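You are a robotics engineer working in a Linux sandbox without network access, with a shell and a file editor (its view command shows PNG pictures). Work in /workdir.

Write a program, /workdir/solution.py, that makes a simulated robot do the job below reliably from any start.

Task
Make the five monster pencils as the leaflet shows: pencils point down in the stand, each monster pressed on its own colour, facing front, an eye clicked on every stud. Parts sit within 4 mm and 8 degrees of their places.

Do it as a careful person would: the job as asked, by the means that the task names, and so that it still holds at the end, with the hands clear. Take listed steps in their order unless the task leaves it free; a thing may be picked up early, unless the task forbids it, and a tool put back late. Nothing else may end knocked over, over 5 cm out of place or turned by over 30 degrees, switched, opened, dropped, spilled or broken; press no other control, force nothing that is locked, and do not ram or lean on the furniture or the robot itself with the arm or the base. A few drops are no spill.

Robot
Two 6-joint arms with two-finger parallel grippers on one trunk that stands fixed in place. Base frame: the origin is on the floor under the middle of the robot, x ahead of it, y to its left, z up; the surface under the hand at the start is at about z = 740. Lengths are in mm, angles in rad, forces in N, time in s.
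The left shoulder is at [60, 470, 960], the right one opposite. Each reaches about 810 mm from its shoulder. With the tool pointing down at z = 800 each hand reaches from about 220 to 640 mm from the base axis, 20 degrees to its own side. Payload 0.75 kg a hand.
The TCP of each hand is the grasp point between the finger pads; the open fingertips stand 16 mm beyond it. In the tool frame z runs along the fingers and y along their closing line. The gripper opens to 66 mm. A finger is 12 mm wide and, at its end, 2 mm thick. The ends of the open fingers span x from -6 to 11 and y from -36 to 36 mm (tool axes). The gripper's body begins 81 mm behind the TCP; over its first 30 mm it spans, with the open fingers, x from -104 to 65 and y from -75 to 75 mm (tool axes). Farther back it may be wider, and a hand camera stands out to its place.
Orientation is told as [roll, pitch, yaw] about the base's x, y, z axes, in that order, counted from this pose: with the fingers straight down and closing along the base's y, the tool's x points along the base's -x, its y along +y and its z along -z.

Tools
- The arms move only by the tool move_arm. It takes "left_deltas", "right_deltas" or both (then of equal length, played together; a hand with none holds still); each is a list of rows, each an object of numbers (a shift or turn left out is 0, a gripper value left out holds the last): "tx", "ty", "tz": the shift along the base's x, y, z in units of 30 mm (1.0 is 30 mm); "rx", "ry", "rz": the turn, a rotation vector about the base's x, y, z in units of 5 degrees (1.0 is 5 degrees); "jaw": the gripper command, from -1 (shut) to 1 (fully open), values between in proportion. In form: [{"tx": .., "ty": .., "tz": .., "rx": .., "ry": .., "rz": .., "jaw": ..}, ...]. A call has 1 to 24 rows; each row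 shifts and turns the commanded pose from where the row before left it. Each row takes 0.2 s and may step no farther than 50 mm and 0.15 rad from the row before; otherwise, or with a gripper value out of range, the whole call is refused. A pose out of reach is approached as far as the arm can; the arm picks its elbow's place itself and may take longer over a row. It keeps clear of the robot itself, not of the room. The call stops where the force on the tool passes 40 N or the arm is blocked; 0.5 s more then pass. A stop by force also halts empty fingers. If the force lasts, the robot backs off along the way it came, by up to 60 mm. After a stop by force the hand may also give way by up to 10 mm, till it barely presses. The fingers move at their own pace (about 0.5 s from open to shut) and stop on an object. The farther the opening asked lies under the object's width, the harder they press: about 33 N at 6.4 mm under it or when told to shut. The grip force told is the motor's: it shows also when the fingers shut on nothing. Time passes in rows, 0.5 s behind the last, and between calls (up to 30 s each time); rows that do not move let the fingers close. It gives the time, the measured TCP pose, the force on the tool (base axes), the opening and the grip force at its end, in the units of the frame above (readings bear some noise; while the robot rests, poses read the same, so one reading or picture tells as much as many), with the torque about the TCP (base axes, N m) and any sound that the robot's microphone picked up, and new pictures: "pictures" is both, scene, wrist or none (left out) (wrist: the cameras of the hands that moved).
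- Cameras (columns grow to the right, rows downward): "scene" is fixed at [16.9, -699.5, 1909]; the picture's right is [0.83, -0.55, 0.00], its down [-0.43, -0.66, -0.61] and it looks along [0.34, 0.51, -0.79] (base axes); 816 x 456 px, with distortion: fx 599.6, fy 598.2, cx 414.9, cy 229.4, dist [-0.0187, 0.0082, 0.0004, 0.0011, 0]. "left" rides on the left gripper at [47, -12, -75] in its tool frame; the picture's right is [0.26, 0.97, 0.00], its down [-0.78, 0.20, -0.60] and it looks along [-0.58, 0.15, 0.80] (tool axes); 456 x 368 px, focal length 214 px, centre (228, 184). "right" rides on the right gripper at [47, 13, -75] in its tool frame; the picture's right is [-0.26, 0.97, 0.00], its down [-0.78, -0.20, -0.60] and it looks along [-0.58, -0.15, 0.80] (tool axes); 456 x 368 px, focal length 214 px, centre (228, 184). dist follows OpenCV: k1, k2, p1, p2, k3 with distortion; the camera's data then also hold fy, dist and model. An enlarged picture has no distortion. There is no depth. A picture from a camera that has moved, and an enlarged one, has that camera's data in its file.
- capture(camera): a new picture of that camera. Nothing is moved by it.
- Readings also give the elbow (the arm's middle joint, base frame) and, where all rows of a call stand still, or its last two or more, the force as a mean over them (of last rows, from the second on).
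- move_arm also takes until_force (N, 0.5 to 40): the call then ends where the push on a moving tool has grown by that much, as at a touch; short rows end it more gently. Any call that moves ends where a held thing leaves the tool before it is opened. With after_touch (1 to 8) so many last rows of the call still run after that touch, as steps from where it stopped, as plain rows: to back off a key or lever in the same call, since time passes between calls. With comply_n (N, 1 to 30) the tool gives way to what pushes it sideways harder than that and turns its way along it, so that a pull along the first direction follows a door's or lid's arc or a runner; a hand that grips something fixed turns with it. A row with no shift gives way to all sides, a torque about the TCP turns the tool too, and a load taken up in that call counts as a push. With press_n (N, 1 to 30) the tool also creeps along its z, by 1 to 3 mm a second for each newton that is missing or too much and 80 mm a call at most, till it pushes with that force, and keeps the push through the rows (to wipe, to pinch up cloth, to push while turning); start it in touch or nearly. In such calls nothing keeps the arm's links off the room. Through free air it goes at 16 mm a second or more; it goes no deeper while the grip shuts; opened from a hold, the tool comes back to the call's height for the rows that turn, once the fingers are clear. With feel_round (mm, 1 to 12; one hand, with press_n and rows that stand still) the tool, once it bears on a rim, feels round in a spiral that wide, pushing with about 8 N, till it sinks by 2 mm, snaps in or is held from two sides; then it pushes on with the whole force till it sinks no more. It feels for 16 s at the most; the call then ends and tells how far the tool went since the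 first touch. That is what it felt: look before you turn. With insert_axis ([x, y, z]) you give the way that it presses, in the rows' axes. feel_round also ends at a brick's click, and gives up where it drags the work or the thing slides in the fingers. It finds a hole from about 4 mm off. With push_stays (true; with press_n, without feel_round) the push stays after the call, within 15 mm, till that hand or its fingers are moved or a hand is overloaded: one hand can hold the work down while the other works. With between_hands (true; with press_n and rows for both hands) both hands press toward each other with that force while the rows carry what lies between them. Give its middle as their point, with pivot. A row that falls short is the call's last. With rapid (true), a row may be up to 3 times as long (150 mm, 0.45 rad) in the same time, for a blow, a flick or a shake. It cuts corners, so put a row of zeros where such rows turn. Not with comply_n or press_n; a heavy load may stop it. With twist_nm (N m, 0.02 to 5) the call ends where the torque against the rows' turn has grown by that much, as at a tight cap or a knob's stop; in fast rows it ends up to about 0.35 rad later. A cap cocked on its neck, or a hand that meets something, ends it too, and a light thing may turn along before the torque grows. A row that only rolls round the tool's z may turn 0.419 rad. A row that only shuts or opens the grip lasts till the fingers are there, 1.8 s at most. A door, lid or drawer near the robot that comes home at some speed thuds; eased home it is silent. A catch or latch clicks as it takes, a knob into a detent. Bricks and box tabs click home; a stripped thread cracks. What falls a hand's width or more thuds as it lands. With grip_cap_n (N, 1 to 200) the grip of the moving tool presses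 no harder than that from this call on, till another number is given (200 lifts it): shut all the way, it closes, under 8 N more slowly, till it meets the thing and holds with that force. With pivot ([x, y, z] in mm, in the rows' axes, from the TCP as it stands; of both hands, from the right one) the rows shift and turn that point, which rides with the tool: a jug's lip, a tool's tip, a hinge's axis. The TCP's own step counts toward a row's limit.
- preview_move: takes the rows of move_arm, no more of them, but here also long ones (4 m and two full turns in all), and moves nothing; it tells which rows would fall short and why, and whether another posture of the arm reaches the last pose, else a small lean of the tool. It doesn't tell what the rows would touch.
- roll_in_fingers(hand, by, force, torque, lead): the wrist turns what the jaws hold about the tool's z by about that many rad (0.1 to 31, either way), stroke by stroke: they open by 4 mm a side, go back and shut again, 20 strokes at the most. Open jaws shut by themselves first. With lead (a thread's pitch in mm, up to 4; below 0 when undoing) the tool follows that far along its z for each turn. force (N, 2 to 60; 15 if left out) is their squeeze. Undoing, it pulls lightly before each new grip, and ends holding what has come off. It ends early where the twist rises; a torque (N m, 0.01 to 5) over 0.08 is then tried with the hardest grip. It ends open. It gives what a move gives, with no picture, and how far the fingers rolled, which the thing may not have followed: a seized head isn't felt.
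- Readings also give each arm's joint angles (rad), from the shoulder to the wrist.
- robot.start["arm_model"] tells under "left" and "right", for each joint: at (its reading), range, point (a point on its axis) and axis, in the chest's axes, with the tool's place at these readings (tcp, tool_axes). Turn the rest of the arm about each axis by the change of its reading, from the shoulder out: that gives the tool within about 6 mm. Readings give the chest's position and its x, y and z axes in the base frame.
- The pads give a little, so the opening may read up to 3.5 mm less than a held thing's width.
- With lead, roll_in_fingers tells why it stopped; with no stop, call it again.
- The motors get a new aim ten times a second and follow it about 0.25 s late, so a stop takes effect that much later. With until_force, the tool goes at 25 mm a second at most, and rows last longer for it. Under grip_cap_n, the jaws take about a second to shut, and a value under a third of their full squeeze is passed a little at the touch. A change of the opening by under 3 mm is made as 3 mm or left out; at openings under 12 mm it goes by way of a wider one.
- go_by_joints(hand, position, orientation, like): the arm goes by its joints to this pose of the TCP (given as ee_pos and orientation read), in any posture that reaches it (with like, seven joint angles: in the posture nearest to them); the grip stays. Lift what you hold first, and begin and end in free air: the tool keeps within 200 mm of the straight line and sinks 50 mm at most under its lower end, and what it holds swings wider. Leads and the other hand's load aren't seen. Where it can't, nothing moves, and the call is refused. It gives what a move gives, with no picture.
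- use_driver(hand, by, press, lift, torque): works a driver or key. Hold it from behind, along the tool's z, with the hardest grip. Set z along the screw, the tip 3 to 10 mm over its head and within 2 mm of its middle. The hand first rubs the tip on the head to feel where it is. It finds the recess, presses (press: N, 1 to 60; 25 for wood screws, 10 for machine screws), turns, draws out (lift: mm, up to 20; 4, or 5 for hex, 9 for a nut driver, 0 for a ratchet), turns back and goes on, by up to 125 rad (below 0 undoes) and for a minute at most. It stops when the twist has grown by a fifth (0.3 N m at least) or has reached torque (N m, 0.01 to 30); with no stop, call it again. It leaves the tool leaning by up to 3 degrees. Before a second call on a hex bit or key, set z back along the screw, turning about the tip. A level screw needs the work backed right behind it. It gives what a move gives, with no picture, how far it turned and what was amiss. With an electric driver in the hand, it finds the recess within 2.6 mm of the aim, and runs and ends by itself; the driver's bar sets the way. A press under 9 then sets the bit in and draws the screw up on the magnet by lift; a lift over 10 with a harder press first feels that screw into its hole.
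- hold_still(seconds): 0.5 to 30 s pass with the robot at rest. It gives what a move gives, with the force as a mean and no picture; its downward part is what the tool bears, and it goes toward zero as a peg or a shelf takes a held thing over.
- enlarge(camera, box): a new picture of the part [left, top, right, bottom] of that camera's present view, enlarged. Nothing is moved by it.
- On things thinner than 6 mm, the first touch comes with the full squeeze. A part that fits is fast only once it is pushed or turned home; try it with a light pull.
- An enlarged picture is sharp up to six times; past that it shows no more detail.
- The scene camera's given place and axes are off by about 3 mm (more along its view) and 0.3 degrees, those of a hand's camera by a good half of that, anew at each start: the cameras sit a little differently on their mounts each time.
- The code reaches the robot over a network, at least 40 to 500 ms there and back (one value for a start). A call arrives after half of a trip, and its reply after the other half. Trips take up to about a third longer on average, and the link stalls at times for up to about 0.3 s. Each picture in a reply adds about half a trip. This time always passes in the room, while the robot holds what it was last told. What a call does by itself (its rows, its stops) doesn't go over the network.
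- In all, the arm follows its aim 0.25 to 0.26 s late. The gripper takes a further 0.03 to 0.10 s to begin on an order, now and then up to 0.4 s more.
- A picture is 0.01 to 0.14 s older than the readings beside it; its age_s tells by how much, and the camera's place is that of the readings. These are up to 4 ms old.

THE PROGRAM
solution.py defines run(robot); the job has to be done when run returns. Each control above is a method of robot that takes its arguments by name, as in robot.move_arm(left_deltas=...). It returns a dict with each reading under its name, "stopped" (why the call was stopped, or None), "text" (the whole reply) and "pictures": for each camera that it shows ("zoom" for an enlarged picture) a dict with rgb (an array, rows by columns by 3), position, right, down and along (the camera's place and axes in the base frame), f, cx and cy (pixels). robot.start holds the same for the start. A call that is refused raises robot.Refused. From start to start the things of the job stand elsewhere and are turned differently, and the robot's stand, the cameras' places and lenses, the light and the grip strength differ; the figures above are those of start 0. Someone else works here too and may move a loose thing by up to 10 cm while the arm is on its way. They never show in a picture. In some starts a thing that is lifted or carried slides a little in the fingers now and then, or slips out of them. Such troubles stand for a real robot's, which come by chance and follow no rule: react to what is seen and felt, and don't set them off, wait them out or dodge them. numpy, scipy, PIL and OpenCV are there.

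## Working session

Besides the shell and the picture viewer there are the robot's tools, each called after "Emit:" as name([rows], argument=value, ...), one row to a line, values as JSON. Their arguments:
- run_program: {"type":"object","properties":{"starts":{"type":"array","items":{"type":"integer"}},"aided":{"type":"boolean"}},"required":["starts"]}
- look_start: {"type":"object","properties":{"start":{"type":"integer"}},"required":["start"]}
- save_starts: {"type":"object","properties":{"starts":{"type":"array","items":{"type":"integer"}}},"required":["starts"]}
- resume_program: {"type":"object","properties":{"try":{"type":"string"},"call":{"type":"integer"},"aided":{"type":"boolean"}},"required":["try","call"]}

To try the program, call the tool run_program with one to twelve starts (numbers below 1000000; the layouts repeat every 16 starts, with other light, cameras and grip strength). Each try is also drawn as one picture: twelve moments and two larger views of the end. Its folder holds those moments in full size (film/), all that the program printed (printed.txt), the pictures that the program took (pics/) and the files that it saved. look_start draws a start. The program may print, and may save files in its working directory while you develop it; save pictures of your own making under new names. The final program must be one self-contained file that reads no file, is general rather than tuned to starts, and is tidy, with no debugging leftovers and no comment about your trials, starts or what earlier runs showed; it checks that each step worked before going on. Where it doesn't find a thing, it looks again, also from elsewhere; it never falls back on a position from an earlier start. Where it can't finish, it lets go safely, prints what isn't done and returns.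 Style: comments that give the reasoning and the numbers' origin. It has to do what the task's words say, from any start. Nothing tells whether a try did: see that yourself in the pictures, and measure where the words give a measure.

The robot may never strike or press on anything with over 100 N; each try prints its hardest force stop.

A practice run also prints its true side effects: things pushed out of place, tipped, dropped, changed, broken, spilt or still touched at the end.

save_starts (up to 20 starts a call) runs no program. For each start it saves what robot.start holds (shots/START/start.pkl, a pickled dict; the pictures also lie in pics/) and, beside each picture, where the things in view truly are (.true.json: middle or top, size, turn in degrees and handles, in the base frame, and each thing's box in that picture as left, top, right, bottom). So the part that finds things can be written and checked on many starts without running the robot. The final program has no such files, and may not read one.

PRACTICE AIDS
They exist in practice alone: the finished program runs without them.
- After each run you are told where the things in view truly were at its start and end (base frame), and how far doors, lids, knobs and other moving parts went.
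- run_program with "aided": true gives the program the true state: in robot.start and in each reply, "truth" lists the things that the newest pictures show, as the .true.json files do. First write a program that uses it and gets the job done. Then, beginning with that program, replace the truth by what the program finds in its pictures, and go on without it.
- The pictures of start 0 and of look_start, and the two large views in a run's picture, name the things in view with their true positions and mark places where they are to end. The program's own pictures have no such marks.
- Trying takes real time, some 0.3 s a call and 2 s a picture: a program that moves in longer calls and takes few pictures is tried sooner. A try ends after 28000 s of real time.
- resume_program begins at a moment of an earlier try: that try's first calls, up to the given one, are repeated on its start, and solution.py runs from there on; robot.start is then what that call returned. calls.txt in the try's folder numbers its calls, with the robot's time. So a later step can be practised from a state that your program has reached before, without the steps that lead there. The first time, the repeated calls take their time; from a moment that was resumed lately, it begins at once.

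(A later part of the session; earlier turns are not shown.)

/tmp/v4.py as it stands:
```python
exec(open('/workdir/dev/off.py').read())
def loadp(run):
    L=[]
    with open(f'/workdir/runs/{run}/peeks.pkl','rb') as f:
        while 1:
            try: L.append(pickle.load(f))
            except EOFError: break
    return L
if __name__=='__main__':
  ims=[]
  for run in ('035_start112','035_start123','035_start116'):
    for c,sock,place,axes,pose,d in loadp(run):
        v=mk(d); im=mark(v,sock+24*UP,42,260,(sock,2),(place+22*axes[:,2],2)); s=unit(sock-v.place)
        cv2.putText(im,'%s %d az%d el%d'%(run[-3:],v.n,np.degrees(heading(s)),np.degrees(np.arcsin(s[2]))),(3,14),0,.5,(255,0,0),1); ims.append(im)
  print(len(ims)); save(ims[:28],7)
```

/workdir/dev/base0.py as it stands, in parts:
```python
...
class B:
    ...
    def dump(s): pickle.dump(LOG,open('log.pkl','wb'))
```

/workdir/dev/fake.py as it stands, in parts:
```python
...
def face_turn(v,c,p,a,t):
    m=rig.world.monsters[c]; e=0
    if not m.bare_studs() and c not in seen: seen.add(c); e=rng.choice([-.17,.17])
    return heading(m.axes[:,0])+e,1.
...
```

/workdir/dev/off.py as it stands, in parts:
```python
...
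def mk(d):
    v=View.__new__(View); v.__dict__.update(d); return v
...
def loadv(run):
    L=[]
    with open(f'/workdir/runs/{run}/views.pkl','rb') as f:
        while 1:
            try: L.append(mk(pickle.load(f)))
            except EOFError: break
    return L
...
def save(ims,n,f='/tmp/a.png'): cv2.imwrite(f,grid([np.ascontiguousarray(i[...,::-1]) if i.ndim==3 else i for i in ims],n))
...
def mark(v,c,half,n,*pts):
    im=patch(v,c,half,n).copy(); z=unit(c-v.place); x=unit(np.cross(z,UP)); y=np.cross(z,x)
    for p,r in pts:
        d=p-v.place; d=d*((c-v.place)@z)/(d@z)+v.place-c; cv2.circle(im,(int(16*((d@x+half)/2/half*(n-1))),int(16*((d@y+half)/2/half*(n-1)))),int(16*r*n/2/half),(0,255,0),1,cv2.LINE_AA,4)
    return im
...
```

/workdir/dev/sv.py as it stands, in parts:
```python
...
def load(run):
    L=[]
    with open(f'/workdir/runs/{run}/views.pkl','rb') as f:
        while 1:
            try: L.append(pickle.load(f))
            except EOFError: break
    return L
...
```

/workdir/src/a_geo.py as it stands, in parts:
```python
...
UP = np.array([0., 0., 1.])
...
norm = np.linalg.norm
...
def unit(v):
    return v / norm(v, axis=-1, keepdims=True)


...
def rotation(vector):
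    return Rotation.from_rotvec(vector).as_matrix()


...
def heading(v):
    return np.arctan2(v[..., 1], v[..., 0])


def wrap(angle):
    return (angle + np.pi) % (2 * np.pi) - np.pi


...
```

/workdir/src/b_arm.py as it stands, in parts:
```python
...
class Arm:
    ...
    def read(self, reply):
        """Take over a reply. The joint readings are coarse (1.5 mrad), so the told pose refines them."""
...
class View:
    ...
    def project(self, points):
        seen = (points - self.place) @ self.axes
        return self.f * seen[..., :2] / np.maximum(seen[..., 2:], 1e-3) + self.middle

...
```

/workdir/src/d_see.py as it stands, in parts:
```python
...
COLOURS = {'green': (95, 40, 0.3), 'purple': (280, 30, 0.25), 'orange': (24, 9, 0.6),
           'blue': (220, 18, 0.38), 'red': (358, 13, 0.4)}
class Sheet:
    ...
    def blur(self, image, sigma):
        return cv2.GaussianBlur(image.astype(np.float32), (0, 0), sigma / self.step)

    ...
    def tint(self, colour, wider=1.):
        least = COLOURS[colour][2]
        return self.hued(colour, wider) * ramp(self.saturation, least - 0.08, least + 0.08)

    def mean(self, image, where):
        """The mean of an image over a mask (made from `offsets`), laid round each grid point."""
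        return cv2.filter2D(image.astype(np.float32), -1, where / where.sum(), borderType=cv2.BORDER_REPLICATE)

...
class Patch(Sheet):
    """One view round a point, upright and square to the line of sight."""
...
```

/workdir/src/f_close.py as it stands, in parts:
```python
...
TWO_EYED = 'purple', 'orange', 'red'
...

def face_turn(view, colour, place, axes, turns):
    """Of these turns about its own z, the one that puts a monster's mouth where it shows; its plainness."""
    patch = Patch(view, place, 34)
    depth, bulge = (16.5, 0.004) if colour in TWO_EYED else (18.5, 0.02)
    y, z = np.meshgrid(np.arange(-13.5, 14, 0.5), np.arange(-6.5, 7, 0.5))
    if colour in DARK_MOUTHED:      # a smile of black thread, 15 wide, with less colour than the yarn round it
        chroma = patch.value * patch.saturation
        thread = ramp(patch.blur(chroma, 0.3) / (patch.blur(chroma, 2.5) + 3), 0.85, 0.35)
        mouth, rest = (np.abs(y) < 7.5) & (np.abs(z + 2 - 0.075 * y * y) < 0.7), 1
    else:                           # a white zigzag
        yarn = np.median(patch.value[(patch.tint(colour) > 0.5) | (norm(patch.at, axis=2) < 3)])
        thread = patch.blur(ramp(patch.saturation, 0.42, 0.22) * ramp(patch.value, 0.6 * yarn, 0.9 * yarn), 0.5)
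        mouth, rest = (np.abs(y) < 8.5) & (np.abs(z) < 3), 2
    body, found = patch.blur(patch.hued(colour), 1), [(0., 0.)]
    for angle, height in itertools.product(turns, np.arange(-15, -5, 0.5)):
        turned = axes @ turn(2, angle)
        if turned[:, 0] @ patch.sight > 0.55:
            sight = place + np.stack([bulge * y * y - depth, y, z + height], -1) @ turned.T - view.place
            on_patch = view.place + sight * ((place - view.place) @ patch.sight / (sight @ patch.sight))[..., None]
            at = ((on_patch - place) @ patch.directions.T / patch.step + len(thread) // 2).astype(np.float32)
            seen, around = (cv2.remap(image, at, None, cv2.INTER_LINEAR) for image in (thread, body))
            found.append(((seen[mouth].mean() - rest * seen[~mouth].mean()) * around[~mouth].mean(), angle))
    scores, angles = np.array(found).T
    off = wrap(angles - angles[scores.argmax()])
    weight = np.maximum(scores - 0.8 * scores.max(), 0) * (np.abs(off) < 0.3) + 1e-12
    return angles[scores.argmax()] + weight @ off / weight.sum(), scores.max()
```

```bash
cd /workdir && cat dev/off.py | head -40; cat /tmp/v10.py | head -30; grep -h "   monster \[" runs/04*/o.txt runs/039*/o.txt | grep "792.0\]" | sed 's/array//g; s/  */ /g' | awk '{print}' | grep -- "-14.0\|-13.0\|-15.0" | cut -c1-150
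```

```text
"""offline: load a survey run and calibrate"""
import os,sys,pickle; os.environ['LOGF']='/dev/null'; exec(open('/workdir/solution.py').read()); OUT=sys.stdout
sys.path.insert(0,'/workdir/dev'); from u import grid
class FakeRobot:
    def __init__(s,n): s.start=pickle.load(open(f'/workdir/shots/{n%16}/start.pkl','rb'))
def survey_of(run):
    D=pickle.load(open(f'/workdir/runs/{run}/D.pkl','rb')); rig=Rig(FakeRobot(int(run.split('start')[1])),World()); shots=[]
    for name,reading,rgb,mount,lens,truth in D:
        arm=rig.arms[name=='right']; arm.mount=arm.told_mount=mount; arm.lens=lens; arm.reading=reading
        v=arm.view(dict(rgb=rgb,f=lens[0],cx=lens[1][0],cy=lens[1][1])); v.truth=truth; shots.append((arm,reading,v))
    return rig,shots
def mk(d):
    v=View.__new__(View); v.__dict__.update(d); return v
def views_of(r): return [mk(d) for n,d in pickle.load(open(f'/tmp/{r}.pkl','rb'))]
def loadv(run):
    L=[]
    with open(f'/workdir/runs/{run}/views.pkl','rb') as f:
        while 1:
            try: L.append(mk(pickle.load(f)))
            except EOFError: break
    return L
def patch(v,c,half,n=120):
    z=unit(c-v.place); x=unit(np.cross(z,UP)); y=np.cross(z,x); g=np.linspace(-half,half,n)
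    return v.sample(c+g[None,:,None]*x+g[:,None,None]*y)
def save(ims,n,f='/tmp/a.png'): cv2.imwrite(f,grid([np.ascontiguousarray(i[...,::-1]) if i.ndim==3 else i for i in ims],n))
def survey_views(run): return [mk({**d,'arm':n}) for n,d in pickle.load(open(f'/workdir/runs/{run}/survey.pkl','rb'))]
SHIFT={0:(0,0),8:(0,0),10:(0,0),12:(0,0),1:(-50,0),3:(-50,0),2:(-50,50),4:(-100,150),5:(0,50),6:(-50,100),14:(-50,100),7:(-100,0),9:(-100,0),11:(0,100),13:(0,100),15:(-100,100)}
TP=dict(purple=233,red=271,blue=309,green=347,orange=385); TM=dict(green=(530,-242,-81),orange=(530,-317,-93),purple=(615,-205,-90),red=(615,-280,-85),blue=(615,-355,-104))
def surveyed(run):
    S,cal,marks,T=pickle.load(open(f'/workdir/runs/{run}/S.pkl','rb')); n=int(run.split('start')[1]); rig=Rig(FakeRobot(n),World())
    for a,(o,m) in zip(rig.arms,cal): a.offset,a.mount=o,m
    return rig,[(rig.arms[nm=='right'],r,p) for nm,r,p in S],marks,T,np.r_[SHIFT[n%16],0]
R22=['022_start%d'%n for n in (8,20,23,27,30,31,34,44)]
def top(m): return np.ascontiguousarray(np.clip(m,0,255).astype(np.uint8).swapaxes(0,1)[::-1,::-1])
def prep(r):
    rig,shots,marks,T,d=surveyed(r)
    for arm in rig.arms:
        V=[a.view(p,q) for a,q,p in shots if a is arm][:6]
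        m=Mosaic(V,np.array([440.,100-200*arm.side,749]),(120,200),8); px=m.rgb[m.seen&(m.value<250)]; b=px[:,2]/px[:,0]; g=np.median((px/px.mean(1,keepdims=True))[b>np.median(b)],0); arm.balance=1/g
    return [a.view(p,q) for a,q,p in shots],marks,T,d
exec(open('/tmp/v4.py').read().split("if __name__")[0])
ims=[]
for run,cols in (('039_start144',('orange','blue')),('039_start148',('orange',)),('039_start155',('green','purple')),('039_start151',('purple',))):
    for c,sock,place,axes,neck,foot,shaft,d in loadp(run):
        if c not in cols: continue
        v=mk(d); im=mark(v,foot[1]+6*UP,30,380,(foot[1],1),(shaft[1],3.7),(shaft[1],.3)); s=unit(sock-v.place)
        cv2.putText(im,'%s az%d el%d d%d'%(run[-3:],np.degrees(heading(s)),np.degrees(np.arcsin(s[2])),norm(sock-v.place)),(3,14),0,.5,(255,0,0),1); ims.append(im)
print(len(ims)); save(ims[:16],4)
 monster [ 611. -352.7 790.5] -16.87 pair 0.0 scores 0.95 0.64 0.44 miss 0.25 lean [0. 0.] ([614.0, -355.0, 792.0], -14.0, 0)
 monster [ 609.8 -307.6 785.9] -17.46 pair 0.0 scores 0.89 0.66 0.31 miss 0.11 lean [0. 0.] ([614.0, -306.0, 792.0], -14.0, 0)
 monster [ 517.6 -352.1 792.3] -18.7 pair 0.0 scores 0.94 0.57 0.34 miss 0.05 lean [0. 0.] ([515.0, -355.0, 792.0], -14.0, 0)
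 monster [ 618.4 -257.6 794. ] -15.79 pair 0.0 scores 0.93 0.65 0.44 miss 0.04 lean [0. 0.] ([615.0, -255.0, 792.0], -14.0, 0)
 monster [ 609.9 -352.9 790.9] -14.87 pair 0.0 scores 0.93 0.44 0.4 miss 0.22 lean [0. 0.] ([613.0, -356.0, 792.0], -14.0, 0)
 monster [ 517.1 -201.9 794.1] -15.28 pair 0.0 scores 0.88 0.58 0.36 miss 0.07 lean [0. 0.] ([513.0, -205.0, 792.0], -14.0, 0)
 monster [ 517.3 -351.7 791.6] -14.76 pair 0.0 scores 0.88 0.63 0.38 miss 0.0 lean [0. 0.] ([514.0, -355.0, 792.0], -14.0, 0)
 monster [ 618. -256.8 795.9] -15.64 pair 0.0 scores 0.88 0.62 0.4 miss 0.16 lean [0. 0.] ([615.0, -255.0, 792.0], -14.0, 0)
```

```bash
cd /workdir && cat > /tmp/v17.py <<'EOF'
exec(open('/tmp/v4.py').read().split("if __name__")[0])
ims=[]; A=[]
for run in ('040_start160','040_start165','040_start167','040_start171'):
    for c,sock,place,axes,neck,foot,shaft,d in loadp(run):
        v=mk(d); s=unit(sock-v.place); A.append((np.degrees(np.arcsin(s[2])),run,c,sock,v,foot,shaft,s))
print(np.round(sorted(a[0] for a in A))[::6])
A.sort(key=lambda a:-a[0]); seen=set()
for el,run,c,sock,v,foot,shaft,s in A:
    if (run,c) in seen: continue
    seen.add((run,c)); im=mark(v,foot[1]+2*UP,24,380,(foot[1],.5))
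    cv2.putText(im,'%s az%d el%d d%d'%(run[-3:],np.degrees(heading(s)),el,norm(sock-v.place)),(3,14),0,.5,(255,0,0),1); ims.append(im)
save(ims[:8],4)
EOF
python3 /tmp/v17.py
```

```text
[-7. -4. -3. -3. -2. -2. -2. -1. -1. -1.  1.  5.  6.  7.  8.  8. 11. 12. 18.]
```

View /tmp/a.png

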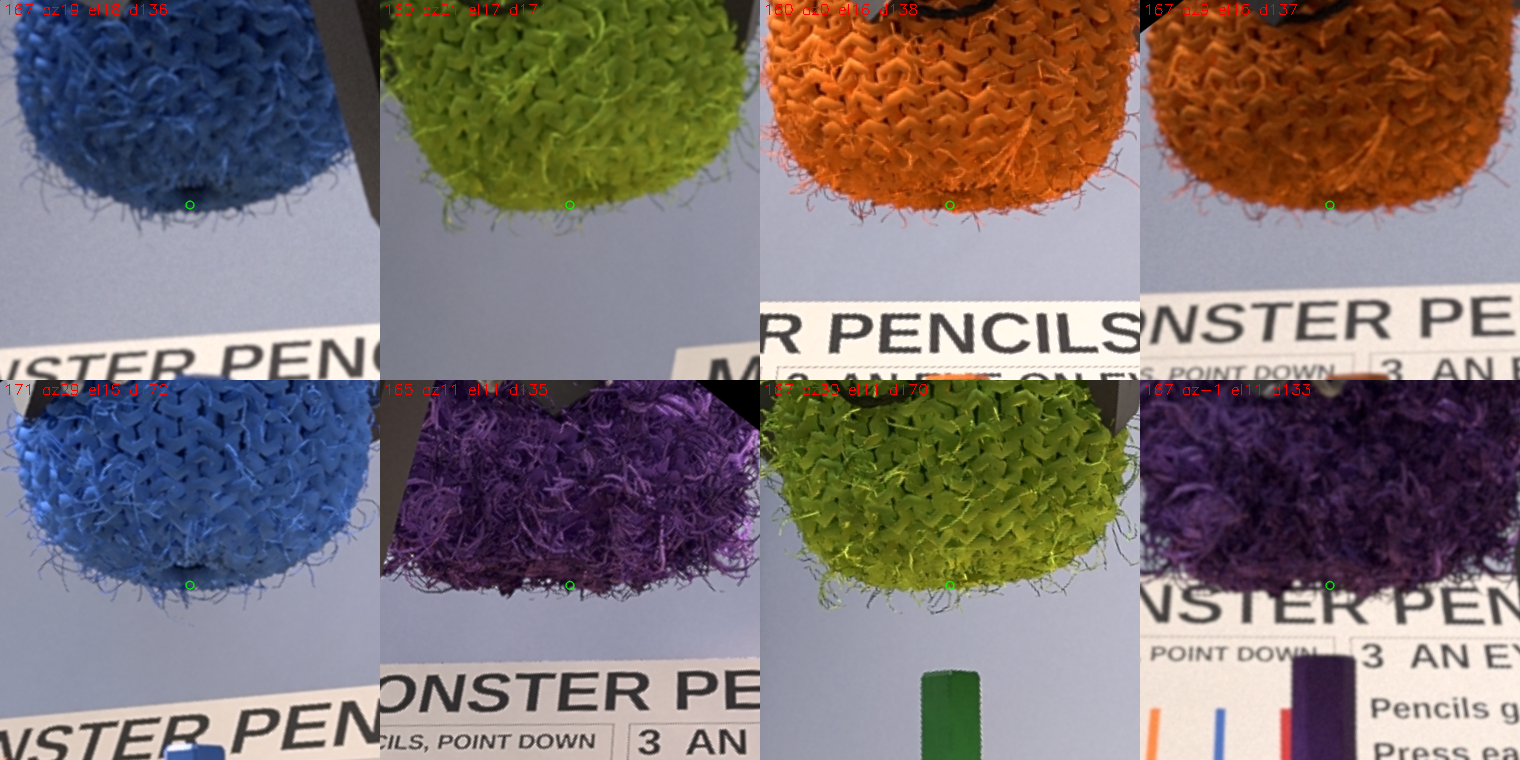

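```bash
cd /workdir && cat > /tmp/v18.py <<'EOF'
exec(open('/tmp/v4.py').read().split("if __name__")[0])
from scipy.ndimage import gaussian_filter1d
def foot2(view,colour,centre,axes,dbg=None):
    patch=Patch(view,centre,32)
    yarn=patch.blur(patch.tint(colour,1.5),1)>0.7
    th=np.radians(np.arange(-78,79,2.)); rr=np.arange(0,31,0.2)
    out=np.zeros(2)
    for it in range(2):
        at=((out+rr[None,:,None]*np.c_[np.sin(th),-np.cos(th)][:,None])/patch.step+len(yarn)//2).astype(np.float32)
        r=np.logical_and.accumulate(cv2.remap(yarn.astype(np.uint8),at,None,cv2.INTER_NEAREST)>0,1).sum(1)*0.2
        even=gaussian_filter1d((r+r[::-1])/2,3,mode='nearest'); sl=np.gradient(even,th); odd=(r-r[::-1])/2
        A=np.c_[np.sin(th)-np.cos(th)*sl/even,-sl]; w=np.ones(len(th))
        for _ in range(6):
            x=np.linalg.lstsq(np.r_[A*w[:,None],[[0,1e-3]]],np.r_[odd*w,0],rcond=None)[0]; w=1/np.sqrt(1+((odd-A@x)/0.4)**2)
        under=even[len(th)//2]-out[1]
        if it==0: out=np.array([x[0],12-under])
    return out[0]+x[0]+12*x[1], np.degrees(x[1]), under, np.mean(np.abs(odd-A@x)<0.8), patch
if __name__=='__main__':
  import re
  for run in ('040_start160','040_start165','040_start167','040_start171'):
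    P=loadp(run); prev=None
    T=[ [float(x) for x in re.findall(r'-?\d+\.?\d*',l)][10] for l in open(f'/workdir/runs/{run}/o.txt') if l.startswith('   hover [')]
    L=open(f'/workdir/runs/{run}/o.txt').read().split('\n'); info=[]; 
    for i,l in enumerate(L):
        if l.startswith('   hover ['): t=[float(x) for x in re.findall(r'-?\d+\.?\d*',l)][10]
        if l.startswith('   socket ['):
            res=next(x for x in L[i:] if 'BLOCKED' in x or '   CLICK' in x); info.append((t,'C' if 'CLICK' in res else '-'))
    rows=[]
    for (c,sock,place,axes,neck,foot,shaft,d),inf in zip(P,info):
        v=mk(d); a,phi,under,q,patch=foot2(v,c,sock+12*UP,axes); s=unit(sock-v.place)
        wide=axes[:,1]; nearer=(190 if c in TWO_EYED else 70)*(wide@patch.sight)*(wide@patch.directions[0])/norm(patch.centre-v.place)
        old=(foot[1]-patch.centre)@patch.directions[0]
        rows.append('az%4d el%3d phi%5.1f d%5.1f q%.2f'%(np.degrees(heading(s)),np.degrees(np.arcsin(s[2])),phi,a+nearer-old,q))
        if len(rows)==2: print(run[-3:],c[:3],int(inf[0]),inf[1],' | '.join(rows)); rows=[]
EOF
python3 /tmp/v18.py
```

```text
160 gre 4 - az  71 el -1 phi  5.9 d  1.6 q1.00 | az  20 el  9 phi  6.4 d  1.9 q1.00
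160 gre 4 - az  71 el -1 phi  6.4 d  2.0 q1.00 | az  21 el 15 phi  6.8 d  2.0 q1.00
160 gre 4 - az  71 el -3 phi  6.2 d  1.8 q1.00 | az  21 el 11 phi  5.9 d  1.7 q1.00
160 gre 5 - az  71 el -3 phi  6.1 d  1.6 q1.00 | az  21 el 12 phi  6.2 d  1.8 q1.00
160 gre 5 - az  71 el -1 phi  7.9 d  2.5 q1.00 | az  21 el 17 phi  7.9 d  2.4 q1.00
160 gre 6 - az  71 el -4 phi  6.1 d  1.7 q1.00 | az  20 el 11 phi  6.9 d  2.1 q1.00
160 gre 3 - az  71 el -2 phi  5.7 d  1.7 q1.00 | az  20 el 15 phi  5.4 d  1.6 q1.00
160 gre 4 - az  72 el -3 phi  5.0 d  1.5 q1.00 | az  19 el  2 phi  5.7 d  1.7 q1.00
160 gre 4 - az  71 el -1 phi  7.4 d  2.4 q1.00 | az  20 el 12 phi  7.5 d  2.3 q1.00
160 gre 5 - az  72 el -1 phi  7.4 d  2.5 q1.00 | az  20 el  7 phi  7.3 d  2.3 q1.00
160 gre 5 C az  72 el -2 phi  7.0 d  2.3 q1.00 | az  20 el  6 phi  7.2 d  2.2 q1.00
160 pur 0 C az  31 el  0 phi  4.5 d  1.5 q0.87 | az  82 el  1 phi  4.8 d  1.1 q1.00
160 ora 1 C az   0 el 16 phi -1.7 d -0.6 q1.00 | az -50 el  0 phi -2.7 d -0.8 q1.00
160 blu 2 - az -11 el  7 phi  0.7 d  0.6 q1.00 | az -59 el  7 phi -1.0 d -0.3 q1.00
160 blu 2 - az -11 el  7 phi  0.6 d  0.6 q1.00 | az -59 el  7 phi -1.0 d -0.3 q1.00
160 blu 2 C az -10 el  7 phi  0.2 d  0.4 q1.00 | az -59 el  7 phi -1.4 d -0.4 q1.00
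160 red 1 - az -10 el  0 phi -1.6 d -0.3 q1.00 | az -59 el  6 phi -5.6 d -1.5 q1.00
160 red 2 - az -10 el 10 phi -0.7 d -0.1 q1.00 | az -59 el  7 phi -5.9 d -1.5 q1.00
160 red 2 C az -20 el  0 phi -1.4 d -0.2 q1.00 | az -59 el  7 phi -6.0 d -1.6 q1.00
165 gre 1 C az  50 el  5 phi  2.9 d  0.9 q1.00 | az  10 el -1 phi  1.2 d  0.2 q1.00
165 pur 2 - az  70 el -1 phi  3.7 d  1.3 q1.00 | az  20 el  8 phi  3.1 d  1.0 q1.00
165 pur 1 - az  60 el  0 phi  3.6 d  1.3 q1.00 | az  11 el 11 phi  3.5 d  0.4 q0.87
165 pur 1 - az  60 el -1 phi  3.4 d  1.3 q1.00 | az  11 el  7 phi  2.3 d -0.0 q0.92
165 pur 8 - az  60 el -1 phi  7.7 d  2.9 q1.00 | az  11 el  7 phi  1.1 d  0.2 q0.85
165 pur 7 - az  60 el -1 phi  8.1 d  2.9 q1.00 | az  11 el  8 phi  1.5 d  0.2 q0.95
165 pur 7 - az  61 el -2 phi  6.4 d  2.4 q0.92 | az  10 el  6 phi  0.6 d  0.1 q0.90
165 pur 6 C az  60 el -1 phi  6.9 d  2.5 q1.00 | az  10 el  8 phi  1.1 d  0.0 q0.97
165 ora 2 - az  71 el -4 phi  7.1 d  1.7 q1.00 | az  21 el -3 phi  1.2 d  0.6 q1.00
165 ora 1 - az  71 el -2 phi  7.1 d  1.7 q1.00 | az  21 el -1 phi  1.7 d  0.7 q1.00
165 ora 1 C az  71 el -6 phi  4.2 d  1.1 q1.00 | az  12 el  8 phi -1.1 d -0.3 q1.00
165 blu 1 C az -39 el  5 phi  0.6 d  0.3 q1.00 | az   9 el  1 phi  0.5 d  0.6 q1.00
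165 red 1 C az -30 el -2 phi  0.5 d  0.3 q1.00 | az   8 el  6 phi  1.2 d  0.4 q1.00
167 gre 4 - az  79 el -3 phi  3.6 d  1.3 q1.00 | az  30 el 11 phi  4.7 d  1.4 q1.00
167 gre 4 - az  80 el -3 phi  2.8 d  1.0 q1.00 | az  10 el  4 phi  4.0 d  1.0 q1.00
167 gre 4 - az  80 el -2 phi  4.2 d  1.3 q1.00 | az  20 el  5 phi  4.5 d  1.4 q1.00
167 gre 4 C az  79 el -2 phi  4.0 d  1.5 q1.00 | az  20 el  4 phi  4.3 d  1.2 q1.00
167 pur 1 - az   0 el  6 phi -0.0 d -0.2 q1.00 | az -51 el -1 phi -1.3 d -0.2 q1.00
167 pur 1 C az  -1 el 11 phi  1.4 d -0.2 q0.90 | az -51 el -5 phi -3.1 d -1.0 q1.00
167 ora 0 C az -40 el -2 phi -2.9 d -0.9 q1.00 | az   9 el 15 phi -1.3 d -0.3 q1.00
167 blu 0 C az -31 el  0 phi -0.6 d -0.0 q1.00 | az  19 el 18 phi  2.6 d  1.0 q1.00
167 red 2 - az -11 el  0 phi -1.2 d -0.2 q1.00 | az -62 el  7 phi -7.1 d -1.9 q1.00
167 red 2 C az -11 el  0 phi -2.0 d -0.5 q1.00 | az -62 el  7 phi -6.8 d -1.7 q1.00
171 gre 2 - az  51 el -2 phi  4.4 d  1.5 q1.00 | az  92 el -2 phi  3.3 d  1.0 q1.00
171 gre 3 - az  50 el -3 phi  4.7 d  1.7 q1.00 | az   9 el -3 phi  4.2 d  1.3 q1.00
171 gre 3 C az  51 el -3 phi  3.9 d  1.4 q1.00 | az   9 el -2 phi  4.0 d  1.2 q1.00
171 pur 1 C az  40 el -1 phi  5.0 d  1.6 q1.00 | az  91 el -1 phi  5.1 d  1.2 q1.00
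171 ora 4 - az  71 el -1 phi  4.0 d  0.9 q1.00 | az  20 el  0 phi  1.7 d  0.5 q1.00
171 ora 4 - az  71 el  0 phi  4.0 d  0.9 q1.00 | az  20 el  1 phi  2.4 d  0.7 q1.00
171 ora 4 - az  30 el  0 phi  2.2 d  0.6 q1.00 | az  81 el -1 phi  2.5 d  0.4 q1.00
171 ora 3 - az  31 el  0 phi  2.3 d  0.8 q1.00 | az  82 el  0 phi  0.9 d  0.0 q1.00
171 ora 3 - az  31 el  0 phi  2.4 d  0.7 q1.00 | az  81 el -1 phi  2.0 d  0.3 q1.00
171 ora 1 C az  30 el  0 phi  2.5 d  0.8 q1.00 | az  82 el  0 phi  1.9 d  0.3 q1.00
171 blu 2 - az -20 el -1 phi -0.3 d  0.1 q1.00 | az  29 el 15 phi  2.5 d  0.9 q1.00
171 blu 2 C az -69 el  5 phi -0.7 d -0.1 q1.00 | az   0 el  4 phi  1.8 d  0.9 q1.00
171 red 2 C az -40 el -4 phi  0.4 d  0.2 q1.00 | az   9 el -4 phi -2.3 d -0.7 q1.00
```

```bash
cd /workdir && for s in 165 167 171; do echo $s; grep -B400 "TROUBLE the eye has slid" runs/040_start$s/o.txt | awk '/^== /{n=0} {d[++n]=$0} END{for(i=1;i<=n;i++) print d[i]}' | grep "^== \|grip \|gripped\|imprint\|lifted\|hover\|CLICK\|BLOCKED\|  at \|press \[\|pull\|heard" | sed 's/array//g; s/  */ /g' | cut -c1-150 | tail -16; done; echo; for s in 160 165 167 171; do awk '/^== /{if(n) printf "%d ",n; n=0; on=/press_eye/} on&&/hover/{n++} END{print n}' runs/040_start$s/o.txt; done
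```

```text
165
== press_eye green monster time 3258.0
 grip white eye left az -30.0 tilt 28.0 slant 0.0 xz -0.47 cost 0.82
 imprint [ 0.9 -0.7] 0.78 0.59
 gripped white eye 17.6 [-0.1 -0.1 -0. ] [-0.5 0.9 -0.4] ('T', ([-2.4, 1. , -2.8]), 0, 1)
 lifted [ 1.9 -0.7 44.3] ('T', ([-1.5, 0.3, -2.5]), -1, 1)
 hover 0 [ 0. 0. -0.] ('T', ([ 0.5, 2.7, -2.7]), -17, 2) ('T', ([-0.5, 1.3, -4.9]), 0, 5)
 imprint [-2.4 -0.3] 0.27 0.05
167
== press_eye green monster time 3212.7
 grip white eye left az -40.0 tilt 44.0 slant 0.0 xz -0.69 cost 3.33
 imprint [ 0.3 -0.2] 0.63 0.63
 gripped white eye 17.2 [-0.2 -0.4 0.2] [-0.3 -0. 0.1] ('T', ([2.8, 1.4, 1. ]), -2, 1)
 lifted [ 0.1 0.5 44. ] ('T', ([2.9, 0.9, 1. ]), -2, 1)
 hover 0 [ 0. 0. -0.] ('T', ([2.1, 2. , 3. ]), -4, 2) ('T', ([ 1.2, 2.2, -0.8]), -7, 4)
 imprint [0.3 2.4] 0.6 0.04
171
== press_eye blue monster time 3862.6
 grip white eye right az 40.0 tilt 52.0 slant 0.0 xz -0.79 cost 1.71
 imprint [ 2.1 -0.5] 0.52 0.06
 gripped white eye 17.0 [ 0.1 -0.6 -0.2] [-1. 1.3 -0.4] ('T', ([ 7.6, -1.4, 1.8]), 4, 1)
 lifted [ 0.5 1.7 47.6] ('T', ([ 7.2, -1.6, 2.4]), 4, 1)
 hover 0 [-0. 0. 0.] ('T', ([ 6.7, -0.4, 5.1]), 4, 1) ('T', ([ 3.9, -3.2, 2.7]), 0, 2)
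 imprint [-0.3 1.8] 0.27 0.04

1 1 1 1 1 1 1 1 0
1 1 1 1 1 1 1 1 1 0
1 1 1 1 1 1 1 1 1 0
1 2 1 2 1 1 1 1 4 0
```

```bash
cd /workdir && cat > /tmp/v19.py <<'EOF'
exec(open('/tmp/v4.py').read().split("if __name__")[0])
import re
ims=[]; R=[]
for run in ('040_start160','040_start165','040_start167','040_start171','039_start144','039_start148','039_start151','039_start155'):
    V=loadv(run); L=open(f'/workdir/runs/{run}/o.txt').read().split('\n'); 
    M=[]; tag=''
    for l in L:
        if l.startswith('== '): w=l.split(); tag='%s %s'%(w[1][6:],w[2])
        if l.startswith('   monster ['):
            n=[float(x) for x in re.findall(r'-?\d+\.?\d*',l)]
            if len(n)>=16: M.append((tag,np.array(n[:3]),n[3],n[-2],n[-1],n[9:11]))
    # the front view: a view of that tag which looks at the place from 18..40 degrees above
    used=set()
    for tag,place,ang,true_,tilt,lean in M:
        for i,v in enumerate(V):
            if v.tag!=tag or i in used: continue
            s=unit(place-v.place); el=-np.degrees(np.arcsin(s[2])); px=v.project(place)
            if 12<el<42 and norm(px-[228,184])<110 and i and -np.degrees(np.arcsin(unit(place-V[i-1].place)[2]))>48:
                c=tag.split()[1]; a,_=face_turn(v,c,place,rotation(np.radians([*lean,0])*0),np.radians(ang+np.arange(-20,21,2))) if place[2]<850 else (np.radians(ang),0)
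                if abs(np.degrees(a)-ang)>1.5: continue
                used.add(i); R.append((run,c,place,ang,true_,tilt,{k:x for k,x in v.__dict__.items()},{k:x for k,x in V[i-1].__dict__.items()},lean)); break
pickle.dump(R,open('/tmp/fronts.pkl','wb'))
for c in COLOURS:
    for kind,lo,hi in (('peg',783,800),('mat',700,783),('pen',850,999)):
        print(c,kind,' '.join('%+.0f(%d,%d)'%(np.degrees(wrap(np.radians(r[3]-r[4]))),np.degrees(wrap(heading(r[2]-r[6]['place'])-np.radians(r[4]))),norm(r[2]-r[6]['place'])/10) for r in R if r[1]==c and lo<r[2][2]<hi))
EOF
python3 /tmp/v19.py
```

```text
green peg +2(-8,22) -0(-7,22) -0(12,17) +3(-27,17) +5(-38,21) +1(-8,22) -0(2,17) -1(11,22)
green mat -1(1,17) +0(-2,16) -0(0,17) -7(26,17) -1(2,17) -1(2,17) -5(7,17) +0(-1,17)
green pen +0(1,13) -0(-1,13) -0(-2,13) +0(-1,13) -0(-2,13) +3(-9,13) +1(-7,13) +0(-1,13) +4(-20,13) +1(0,13) +3(-14,13) +3(-12,13) +1(-1,13) +0(0,13) +2(-8,13) +1(0,13) +1(-7,13) -1(-2,13) +6(-8,13) -24(-1,13) +1(0,13)
purple peg +1(0,21) +0(11,22) +1(0,22) -0(0,22) +3(22,16) +0(0,17) +1(0,22) -0(-8,17)
purple mat +1(2,17) +1(-1,16) +2(-6,17) +3(15,22) +2(9,17) -1(23,17) -1(1,16) -1(7,17) +2(27,17) +2(17,22) +2(0,17)
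purple pen +0(-2,13) -0(-4,13) -1(4,13) -0(0,13) +0(1,13) -2(2,13) -0(-3,13) +1(0,13) -0(0,13) +1(-9,13) +0(0,13) +0(4,13) +1(1,13) +0(0,13)
orange peg +3(25,22) -0(5,17) +2(3,17) +0(3,22) +1(4,22) +1(4,17) +1(3,17) +2(23,22)
orange mat -2(-9,17) +1(1,17) +0(15,17) -2(0,17) -1(2,17)
orange pen +1(2,13) -1(3,13) +1(1,13) -1(-5,13) -1(0,13) +2(2,13) +1(0,13) +1(2,13) -0(-3,13) -3(-2,13) -0(-1,13) -0(-3,13) +0(2,13) +1(0,14) +0(11,13) +0(0,13) +13(3,13) +16(-7,13) +4(1,12)
blue peg -3(25,16) -3(34,22) -5(34,17) -2(14,22) -1(15,16) -1(14,22) -1(14,22) -2(15,22)
blue mat +1(-2,17)
blue pen +0(8,12) +3(-14,13) +1(1,13) +0(-4,13) -0(0,13) -2(-4,13) -1(4,13) +2(1,13) +2(-5,13) +1(9,13) +2(-3,13) +0(0,13) +1(-9,13) +0(1,13) +1(4,13) +2(0,13) +2(-6,13) +1(0,13) +1(1,13)
red peg +0(-4,16) -1(-3,17) +1(5,22) -0(-4,22) +1(6,17) +2(26,17) +1(-5,17) -0(-4,22)
red mat 
red pen +1(3,12) +0(1,13) +0(3,13) -0(2,13) -1(12,13) +1(11,13) +0(3,13) -0(3,13) +0(3,13) -1(0,13) -0(7,13) +1(3,13) +0(1,13) +1(-1,12) -1(0,13)
```

```bash
cd /workdir && cat > /tmp/v20.py <<'EOF'
exec(open('/tmp/v4.py').read().split("if __name__")[0])
import inspect
src=open('/workdir/src/f_close.py').read(); src=src[src.index('def face_turn'):]
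R=[r for r in pickle.load(open('/tmp/fronts.pkl','rb')) if abs(np.degrees(wrap(np.radians(r[3]-r[4]))))<10 and not (r[0]=='039_start151' and r[2][2]>850 and r[1]=='green')]
for two,one in (((16.5,0.004),(18.5,0.02)),((15.3,0.004),(21,0.02)),((14.5,0.004),(22,0.03))):
    exec(src.replace("(16.5, 0.004) if colour in TWO_EYED else (18.5, 0.02)","%r if colour in TWO_EYED else %r"%(two,one)))
    print(two,one)
    for c in COLOURS:
        E=[]
        for run,col,place,ang,t,tilt,d,_,lean in R:
            if col!=c: continue
            v=mk(d); z=np.r_[np.radians(lean),1]; axes=rotation(np.cross(UP,unit(z)))
            a,s=face_turn(v,c,place,axes,np.radians(ang+np.arange(-24,25,2.)))
            E.append((np.degrees(wrap(heading(place-v.place)-np.radians(t))),np.degrees(wrap(a-np.radians(t))),s))
        E=np.array(E); k=np.polyfit(E[:,0],E[:,1],1); print('  ',c,len(E),'slope %.2f bias %.1f rms %.1f resid %.1f max %.1f minscore %.2f'%(*k,np.sqrt(np.mean(E[:,1]**2)),np.std(E[:,1]-np.polyval(k,E[:,0])),np.abs(E[:,1]).max(),E[:,2].min()))
EOF
python3 /tmp/v20.py; grep -h -B3 "   monster \[" runs/040_start167/o.txt | sed -n 5,8p
```

```text
(16.5, 0.004) (18.5, 0.02)
   green 33 slope -0.18 bias -0.1 rms 2.4 resid 1.1 max 7.4 minscore 0.44
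   purple 33 slope 0.04 bias 0.4 rms 1.3 resid 1.1 max 2.7 minscore 0.33
   orange 30 slope 0.11 bias 0.2 rms 2.2 resid 2.0 max 9.1 minscore 0.59
   blue 28 slope -0.12 bias 0.6 rms 1.7 resid 0.8 max 4.4 minscore 0.31
   red 23 slope 0.04 bias 0.0 rms 0.7 resid 0.6 max 1.8 minscore 0.28
(15.3, 0.004) (21, 0.02)
   green 33 slope 0.05 bias -0.2 rms 1.1 resid 0.9 max 3.3 minscore 0.36
   purple 33 slope -0.05 bias 0.5 rms 1.3 resid 1.2 max 3.2 minscore 0.33
   orange 30 slope -0.01 bias 0.2 rms 2.3 resid 2.3 max 10.2 minscore 0.59
   blue 28 slope 0.08 bias 0.4 rms 1.5 resid 0.8 max 4.4 minscore 0.30
   red 23 slope -0.03 bias 0.0 rms 0.6 resid 0.6 max 1.8 minscore 0.28
(14.5, 0.004) (22, 0.03)
   green 33 slope 0.11 bias -0.2 rms 1.6 resid 0.8 max 5.4 minscore 0.38
   purple 33 slope -0.12 bias 0.6 rms 1.6 resid 1.3 max 4.4 minscore 0.33
   orange 30 slope -0.12 bias 0.2 rms 2.6 resid 2.4 max 10.5 minscore 0.60
   blue 28 slope 0.09 bias 0.2 rms 1.5 resid 0.9 max 4.5 minscore 0.21
   red 23 slope -0.09 bias 0.1 rms 0.9 resid 0.6 max 2.6 minscore 0.28
--
  face left [280.5  62.3 774. ] 1.51
  travel right [ 308.1 -406.6 1049.2] 1 room 45.29
  travel left [321.7 107.  824.8] 1 room 18.13
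```

```bash
cd /workdir && awk '/^== press_eye/{on=1} on' runs/040_start171/o.txt | grep "^== \|grip \|hover\|CLICK\|BLOCKED\|  at \|pull\|down" | sed 's/array//g; s/  */ /g' | cut -c1-130 | awk '/down/{d=$0; next} {if(d&&/BLOCK| at /)print d; d=""; print}' | awk '/^== /{if(h>1)printf "%s",b; b="";h=0} /hover/{h++} {b=b $0 "\n"} END{if(h>1)printf "%s",b}' | head -48; cat src/e_find.py | sed -n 1,105p | grep -n "def \|^[A-Z_, ]* = " ; sed -n 1,30p src/d_see.py
```

```text
== press_eye purple monster time 3360.5
 grip white eye left az -40.0 tilt 36.0 slant 0.0 xz -0.59 cost 0.68
 hover 1 [ 0. 0. -0.] ('T', ([ 6.2, -4.3, 3.2]), -2, 1) ('T', ([ 5.7, -3.2, 2.9]), 0, 4)
 down [ 0.5 -1.5 3.8] [ 0.8 -0.1 0.6] lag 9.15 [-6.6 4.2 5. ]
 BLOCKED
 hover 1 [ 0. 0. -0.] ('T', ([ 6.2, -4.9, 3.5]), -2, 1) ('T', ([ 6.2, -4.2, 1.7]), 0, 5)
 down [ 1.9 -0.8 1.5] [-0.3 -0.5 0.3] lag 10.68 [ 2.5 -2.4 11.3]
 at ('T', ([ 6.4, -3.9, 3.8]), -4, 4) ('T', ([ 5.2, -3.2, 2.7]), 0, 5)
 CLICK [ 0.8 -1.2 0.2]
== press_eye orange monster time 3614.2
 grip white eye left az 10.0 tilt 44.0 slant 0.0 xz -0.69 cost 1.41
 hover 1 [-0. 0. 0.] ('T', ([ 5.2, -4.7, 4.1]), 4, 1) ('T', ([ 4.9, -2. , 2.5]), -1, 1)
 down [1. 0.4 3.2] [-0.5 -1.3 -0.5] lag 8.56 [ 2.2 -3.2 10.2]
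 BLOCKED
 hover 1 [-0. 0. 0.] ('T', ([ 5.7, -4.5, 4.1]), 4, 1) ('T', ([ 3.8, -1.9, 3.1]), -2, 1)
 down [ 1. -0.9 2.5] [-0.2 -1.1 -0.2] lag 8.63 [-4.6 5.4 8. ]
 at ('T', ([ 6.2, -4.2, 4.3]), 4, 3) ('T', ([ 3.8, -1.9, 3.1]), -1, 2)
 CLICK [ 0.5 -1.2 1.3]
== press_eye red monster time 4211.6
 grip white eye right az -10.0 tilt 12.0 slant 0.0 xz -0.21 cost 0.23
 grip white eye right az 50.0 tilt 44.0 slant 0.0 xz -0.69 cost 1.71
 hover 1 [-0. 0. -0.] ('T', ([ 5.5, -2.8, 4.7]), -5, 1) ('T', ([ 5.6, -1.1, 2. ]), -2, 4)
 down [-0.2 0.5 3.9] [-0.4 -0.4 -0.2] lag 10.61 [-6.4 -5.7 7.6]
 BLOCKED
 hover 1 [-0. 0. -0.] ('T', ([ 5.1, -2.7, 5.2]), -5, 1) ('T', ([ 5.6, -1.6, 2.2]), -3, 4)
 down [ 0.3 -0. 3.5] [-0.3 -0.2 -0.7] lag 10.06 [-2.7 -3.7 7.7]
 BLOCKED
 hover 1 [-1.2 -1.4 0. ] ('T', ([ 5. , -2.9, 5.5]), -5, 1) ('T', ([ 5.7, -1.3, 2. ]), -2, 4)
 down [ 0.7 -0.3 3.5] [-0.4 -0.4 -0.6] lag 8.98 [-2.2 -2.1 6.3]
 BLOCKED
 hover 1 [ 1.2 1.4 -0. ] ('T', ([ 5.6, -2.8, 4.7]), -5, 1) ('T', ([ 5.1, -2.1, 1.9]), -1, 4)
 down [ 1.3 -0.4 2.3] [ 0.6 -0.4 -0.2] lag 8.0 [ 1.6 -0.8 10.1]
 at ('T', ([ 6. , -2.7, 4.9]), -5, 4) ('T', ([ 4.1, -3.1, 2.9]), -3, 5)
 CLICK [ 1.3 -0.4 2.3]
4:MAT = 749.
5:PENCIL_LENGTH, PENCIL_HEIGHT = 175., 18.
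6:STAND_HEIGHT, STAND_HALF, HOLE_PITCH, HOLE_DEPTH = 56., np.array([35., 170.]), 66., 50.
7:WOOD = np.array([0.3, 0., -0.3])        # bare wood's red, green and blue, less its grey, as shares
8:PEG_HEIGHT = 43.                        # of the middle of a monster on its peg
9:EYE_HEIGHT, PUPIL = 9.7, np.array([-9.2, 0., 5.1])      # the ball's middle; the pupil from there
12:def find_holes(top):
30:def find_monster(mosaic, colour):
36:def find_line(sheet, colour, angles):
58:def find_pencil(sheet, colour):
80:def find_pupils(mosaic, allowed, count):
92:def find_leaflet(marks):
# ---------------------------------------------------------------- what pictures show

# The leaflet's order, from the robot's left, with each colour's hue, the hue's spread (degrees)
# and its least saturation. Orange needs much, as wood has its hue; blue some, as the wall has.
COLOURS = {'green': (95, 40, 0.3), 'purple': (280, 30, 0.25), 'orange': (24, 9, 0.6),
           'blue': (220, 18, 0.38), 'red': (358, 13, 0.4)}


class Sheet:
    """Pictures resampled on a square grid of points, `step` apart along two unit directions."""

    def __init__(self, centre, directions, half, step):
        self.centre, self.directions, self.step = centre, np.array(directions), step
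        self.at = self.offsets(*np.broadcast_to(half, 2))
        self.grid = centre + self.at @ self.directions

    def offsets(self, across, along=None):
        ticks = [np.arange(-n, n + 1) * self.step for n in (int(across / self.step), int((along or across) / self.step))]
        return np.stack(np.meshgrid(*ticks), -1)

    def show(self, rgb):
        self.rgb = rgb.astype(np.float32)
        self.hue, self.saturation, self.value = np.moveaxis(cv2.cvtColor(self.rgb, cv2.COLOR_RGB2HSV), -1, 0)
        self.grey = self.rgb.mean(2)

    def blur(self, image, sigma):
        return cv2.GaussianBlur(image.astype(np.float32), (0, 0), sigma / self.step)

    def hued(self, colour, wider=1.):
        hue, spread, _ = COLOURS[colour]
```

```bash
cd /workdir && sed -n 30,60p src/d_see.py; sed -n 1,105p src/e_find.py
```

```text
        hue, spread, _ = COLOURS[colour]
        return ramp(np.abs((self.hue - hue + 180) % 360 - 180), 1.5 * wider * spread, wider * spread) * (self.value > 12)

    def tint(self, colour, wider=1.):
        least = COLOURS[colour][2]
        return self.hued(colour, wider) * ramp(self.saturation, least - 0.08, least + 0.08)

    def mean(self, image, where):
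        """The mean of an image over a mask (made from `offsets`), laid round each grid point."""
        return cv2.filter2D(image.astype(np.float32), -1, where / where.sum(), borderType=cv2.BORDER_REPLICATE)

    def ring(self, image, inner, outer, squash=1.):
        r = norm(self.offsets(outer) / [1, squash], axis=2)
        return self.mean(image, (r >= inner) & (r <= outer))

    def all_round(self, radius, squash=1.):
        """The darkest of eight spots on a circle round each point."""
        at = self.offsets(1.5 * radius) / [1, squash]
        return np.min([self.mean(self.grey, norm(at - radius * way, axis=2) < 0.33 * radius)
                       for way in turn(2, np.arange(8) * np.pi / 4)[:, :2, 0]], 0)

    def dark_spot(self, radius, around, squash=1.):
        """How much darker a disc round each point is than all on a circle `around` it, as a share."""
        return 1 - (self.ring(self.grey, 0, radius, squash) + 3) / (self.all_round(around, squash) + 3)

    def rim(self, shade, mask, sigma, faint):
        """Round each point: the share of a mask's outline across which the shade falls outward.

        A fall of `faint` for each mm counts half, and no stronger one counts more than whole.
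        """
        slope, inward = (np.array(np.gradient(self.blur(image, sigma), self.step)) for image in (shade, mask))
# ---------------------------------------------------------------- finding things from above

# Sizes, measured in the pictures. Heights are over the mat, which lies 9 over the table's 740.
MAT = 749.
PENCIL_LENGTH, PENCIL_HEIGHT = 175., 18.
STAND_HEIGHT, STAND_HALF, HOLE_PITCH, HOLE_DEPTH = 56., np.array([35., 170.]), 66., 50.
WOOD = np.array([0.3, 0., -0.3])        # bare wood's red, green and blue, less its grey, as shares
PEG_HEIGHT = 43.                        # of the middle of a monster on its peg
EYE_HEIGHT, PUPIL = 9.7, np.array([-9.2, 0., 5.1])      # the ball's middle; the pupil from there


def find_holes(top):
    """The stand's five holes, left to right, and its plainness, in a mosaic of its top.

    That is an oblong of wood, lighter than the mat and the table, with dark holes along its middle.
    """
    shade = np.log(top.rgb[..., 0] + 20)
    wood = ramp(top.rgb[..., 0] / (top.rgb[..., 2] + 1), 1.05, 1.15) * top.seen
    spots = ramp(top.dark_spot(5, 14), 0, 0.3)
    found, pitches = [], np.arange(2, -3, -1) * HOLE_PITCH
    for angle in np.radians(np.arange(-45, 45.1, 0.5)):
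        at = top.offsets(184) @ turn(2, angle)[:2, :2]
        oblong = ramp((np.abs(at) - STAND_HALF).max(2), 1, -1)
        holes = np.hypot(at[..., :1], at[..., 1:] - pitches).min(2) < 4
        middle, score = top.best(top.rim(shade, oblong, 2, 0.01) * top.mean(wood, oblong) * (0.2 + 0.8 * top.mean(spots, holes)))
        found.append((middle + np.outer(pitches, turn(2, angle)[:, 1]), score))
    return max(found, key=lambda f: f[1])


def find_monster(mosaic, colour):
    """Middle and plainness of a round blob of the colour; cloths and the leaflet are too wide."""
    tint = mosaic.tint(colour) * mosaic.seen
    return mosaic.best(mosaic.ring(tint, 0, 20) - mosaic.ring(tint, 34, 46))


def find_line(sheet, colour, angles):
    """Rough middle, direction and plainness of a pencil in a sheet's plane, at one of these degrees."""
    paint = sheet.hued(colour) * np.maximum(sheet.saturation - COLOURS[colour][2] / 2, 0) * sheet.seen
    at, found = sheet.offsets(80), []
    for angle in np.radians(angles):    # a strip 7 wide, not more: the rack's rails have 14
        along, across = np.abs(np.moveaxis(at @ turn(2, angle)[:2, :2], -1, 0))
        sides = (across > 5.5) & (across < 8.5)
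        strip = sheet.mean(paint, (along < 76) & (across < 3)) - 1.3 * sheet.mean(paint, (along < 76) & sides)
        found.append((*sheet.best(strip), angle))
    middle, score, angle = max(found, key=lambda f: f[1])
    way, side = turn(2, angle)[:2, :2].T @ sheet.directions
    if score < 0.02:
        return middle, way, 0.
    paint = paint * np.maximum(paint - sheet.ring(paint, 7, 12), 0)
    for _ in range(3):      # the line through the painted points near it
        along, across = (sheet.grid - middle) @ way, (sheet.grid - middle) @ side
        near = (np.abs(along) < 80) & (np.abs(across) < 7)
        slope, shift = np.polyfit(along[near], across[near], 1, w=np.sqrt(paint[near] + 1e-9))
        middle, way, side = middle + shift * side, unit(way + slope * side), unit(side - slope * way)
    return middle, way, score


def find_pencil(sheet, colour):
    """Middle, direction from point to end, and plainness of a lying pencil."""
    middle, way, score = find_line(sheet, colour, np.arange(0, 180, 2.))
    if not score:
        return middle, way, score
    # Of its ends, one is blunt and one a cone of bare wood, 18 long: try that either way round.
    along, across = (sheet.grid - middle) @ way, np.abs((sheet.grid - middle) @ np.cross(UP, way))
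    near = (across < 5) & (np.abs(np.abs(along) - 86) < 24) & sheet.seen
    slices, which = np.unique(2 * np.round(along[near] / 2), return_inverse=True)
    chroma = sheet.rgb[near] / (sheet.grey[near, None] + 10)
    chroma = np.stack([np.bincount(which, c - chroma.mean(1)) for c in chroma.T], 1) / np.bincount(which)[:, None]
    fits = []
    for shift, sign in itertools.product(np.arange(-20, 20.1, 0.5), (1, -1)):
        from_point = sign * (slices - shift) + PENCIL_LENGTH / 2
        rest = chroma - np.outer(np.interp(from_point, [3, 17, 21], [0, 0.5, 0]), WOOD)
        model = np.c_[np.ones(len(slices)), np.interp(from_point, [17, 21, 172, 177], [0, 1, 1, 0])]
        fits.append((((model @ np.linalg.lstsq(model, rest, rcond=None)[0] - rest) ** 2).sum(), shift, sign))
    _, shift, sign = min(fits)
    log('   pencil', colour, round(score, 2), min(f[0] for f in fits if f[2] != sign) / min(fits)[0])  #dev
    return middle + shift * way, sign * way, score


def find_pupils(mosaic, allowed, count):
    """So many black dots on a light, unpainted ground, with their plainness, the plainest first."""
    ground = (ramp(mosaic.ring(mosaic.saturation, 6, 16), 0.25, 0.15) * (mosaic.ring(mosaic.seen, 0, 8) > 0.99)
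              * ramp(mosaic.all_round(7) / np.median(mosaic.grey), 0.5, 0.7))
    score = mosaic.dark_spot(2.2, 7) * ground * allowed
    found = []
    for _ in range(count):
        found.append(mosaic.best(score))
        score[norm(mosaic.grid - found[-1][0], axis=2) < 16] = 0
    return found


def find_leaflet(marks):
    """The leaflet as a solid: the plane that holds most marks over the table, with a wide rim."""
    marks = marks[(marks[:, 2] > MAT + 40) & (norm(marks[:, :2], axis=1) < 1000)]
    trios = marks[np.random.default_rng(0).integers(len(marks), size=(300, 3))]
    normals = unit(np.cross(trios[:, 1] - trios[:, 0], trios[:, 2] - trios[:, 0]) + 1e-9)
    on_plane = np.abs(marks @ normals.T - (normals * trios[:, 0]).sum(1)) < 4
    marks = marks[on_plane[:, on_plane.sum(0).argmax()]]
    normal = np.linalg.svd(marks - marks.mean(0), full_matrices=False)[2][2]
    across = unit(np.cross(UP, normal))
    axes = np.stack([normal, across, np.cross(normal, across)], 1)
    low, high = np.percentile(marks @ axes, [1, 99], axis=0)
    return solid(axes @ (low + high) / 2 - 40 * axes[:, 2], (high - low) / 2 + [0, 50, 70], 0, axes)
```

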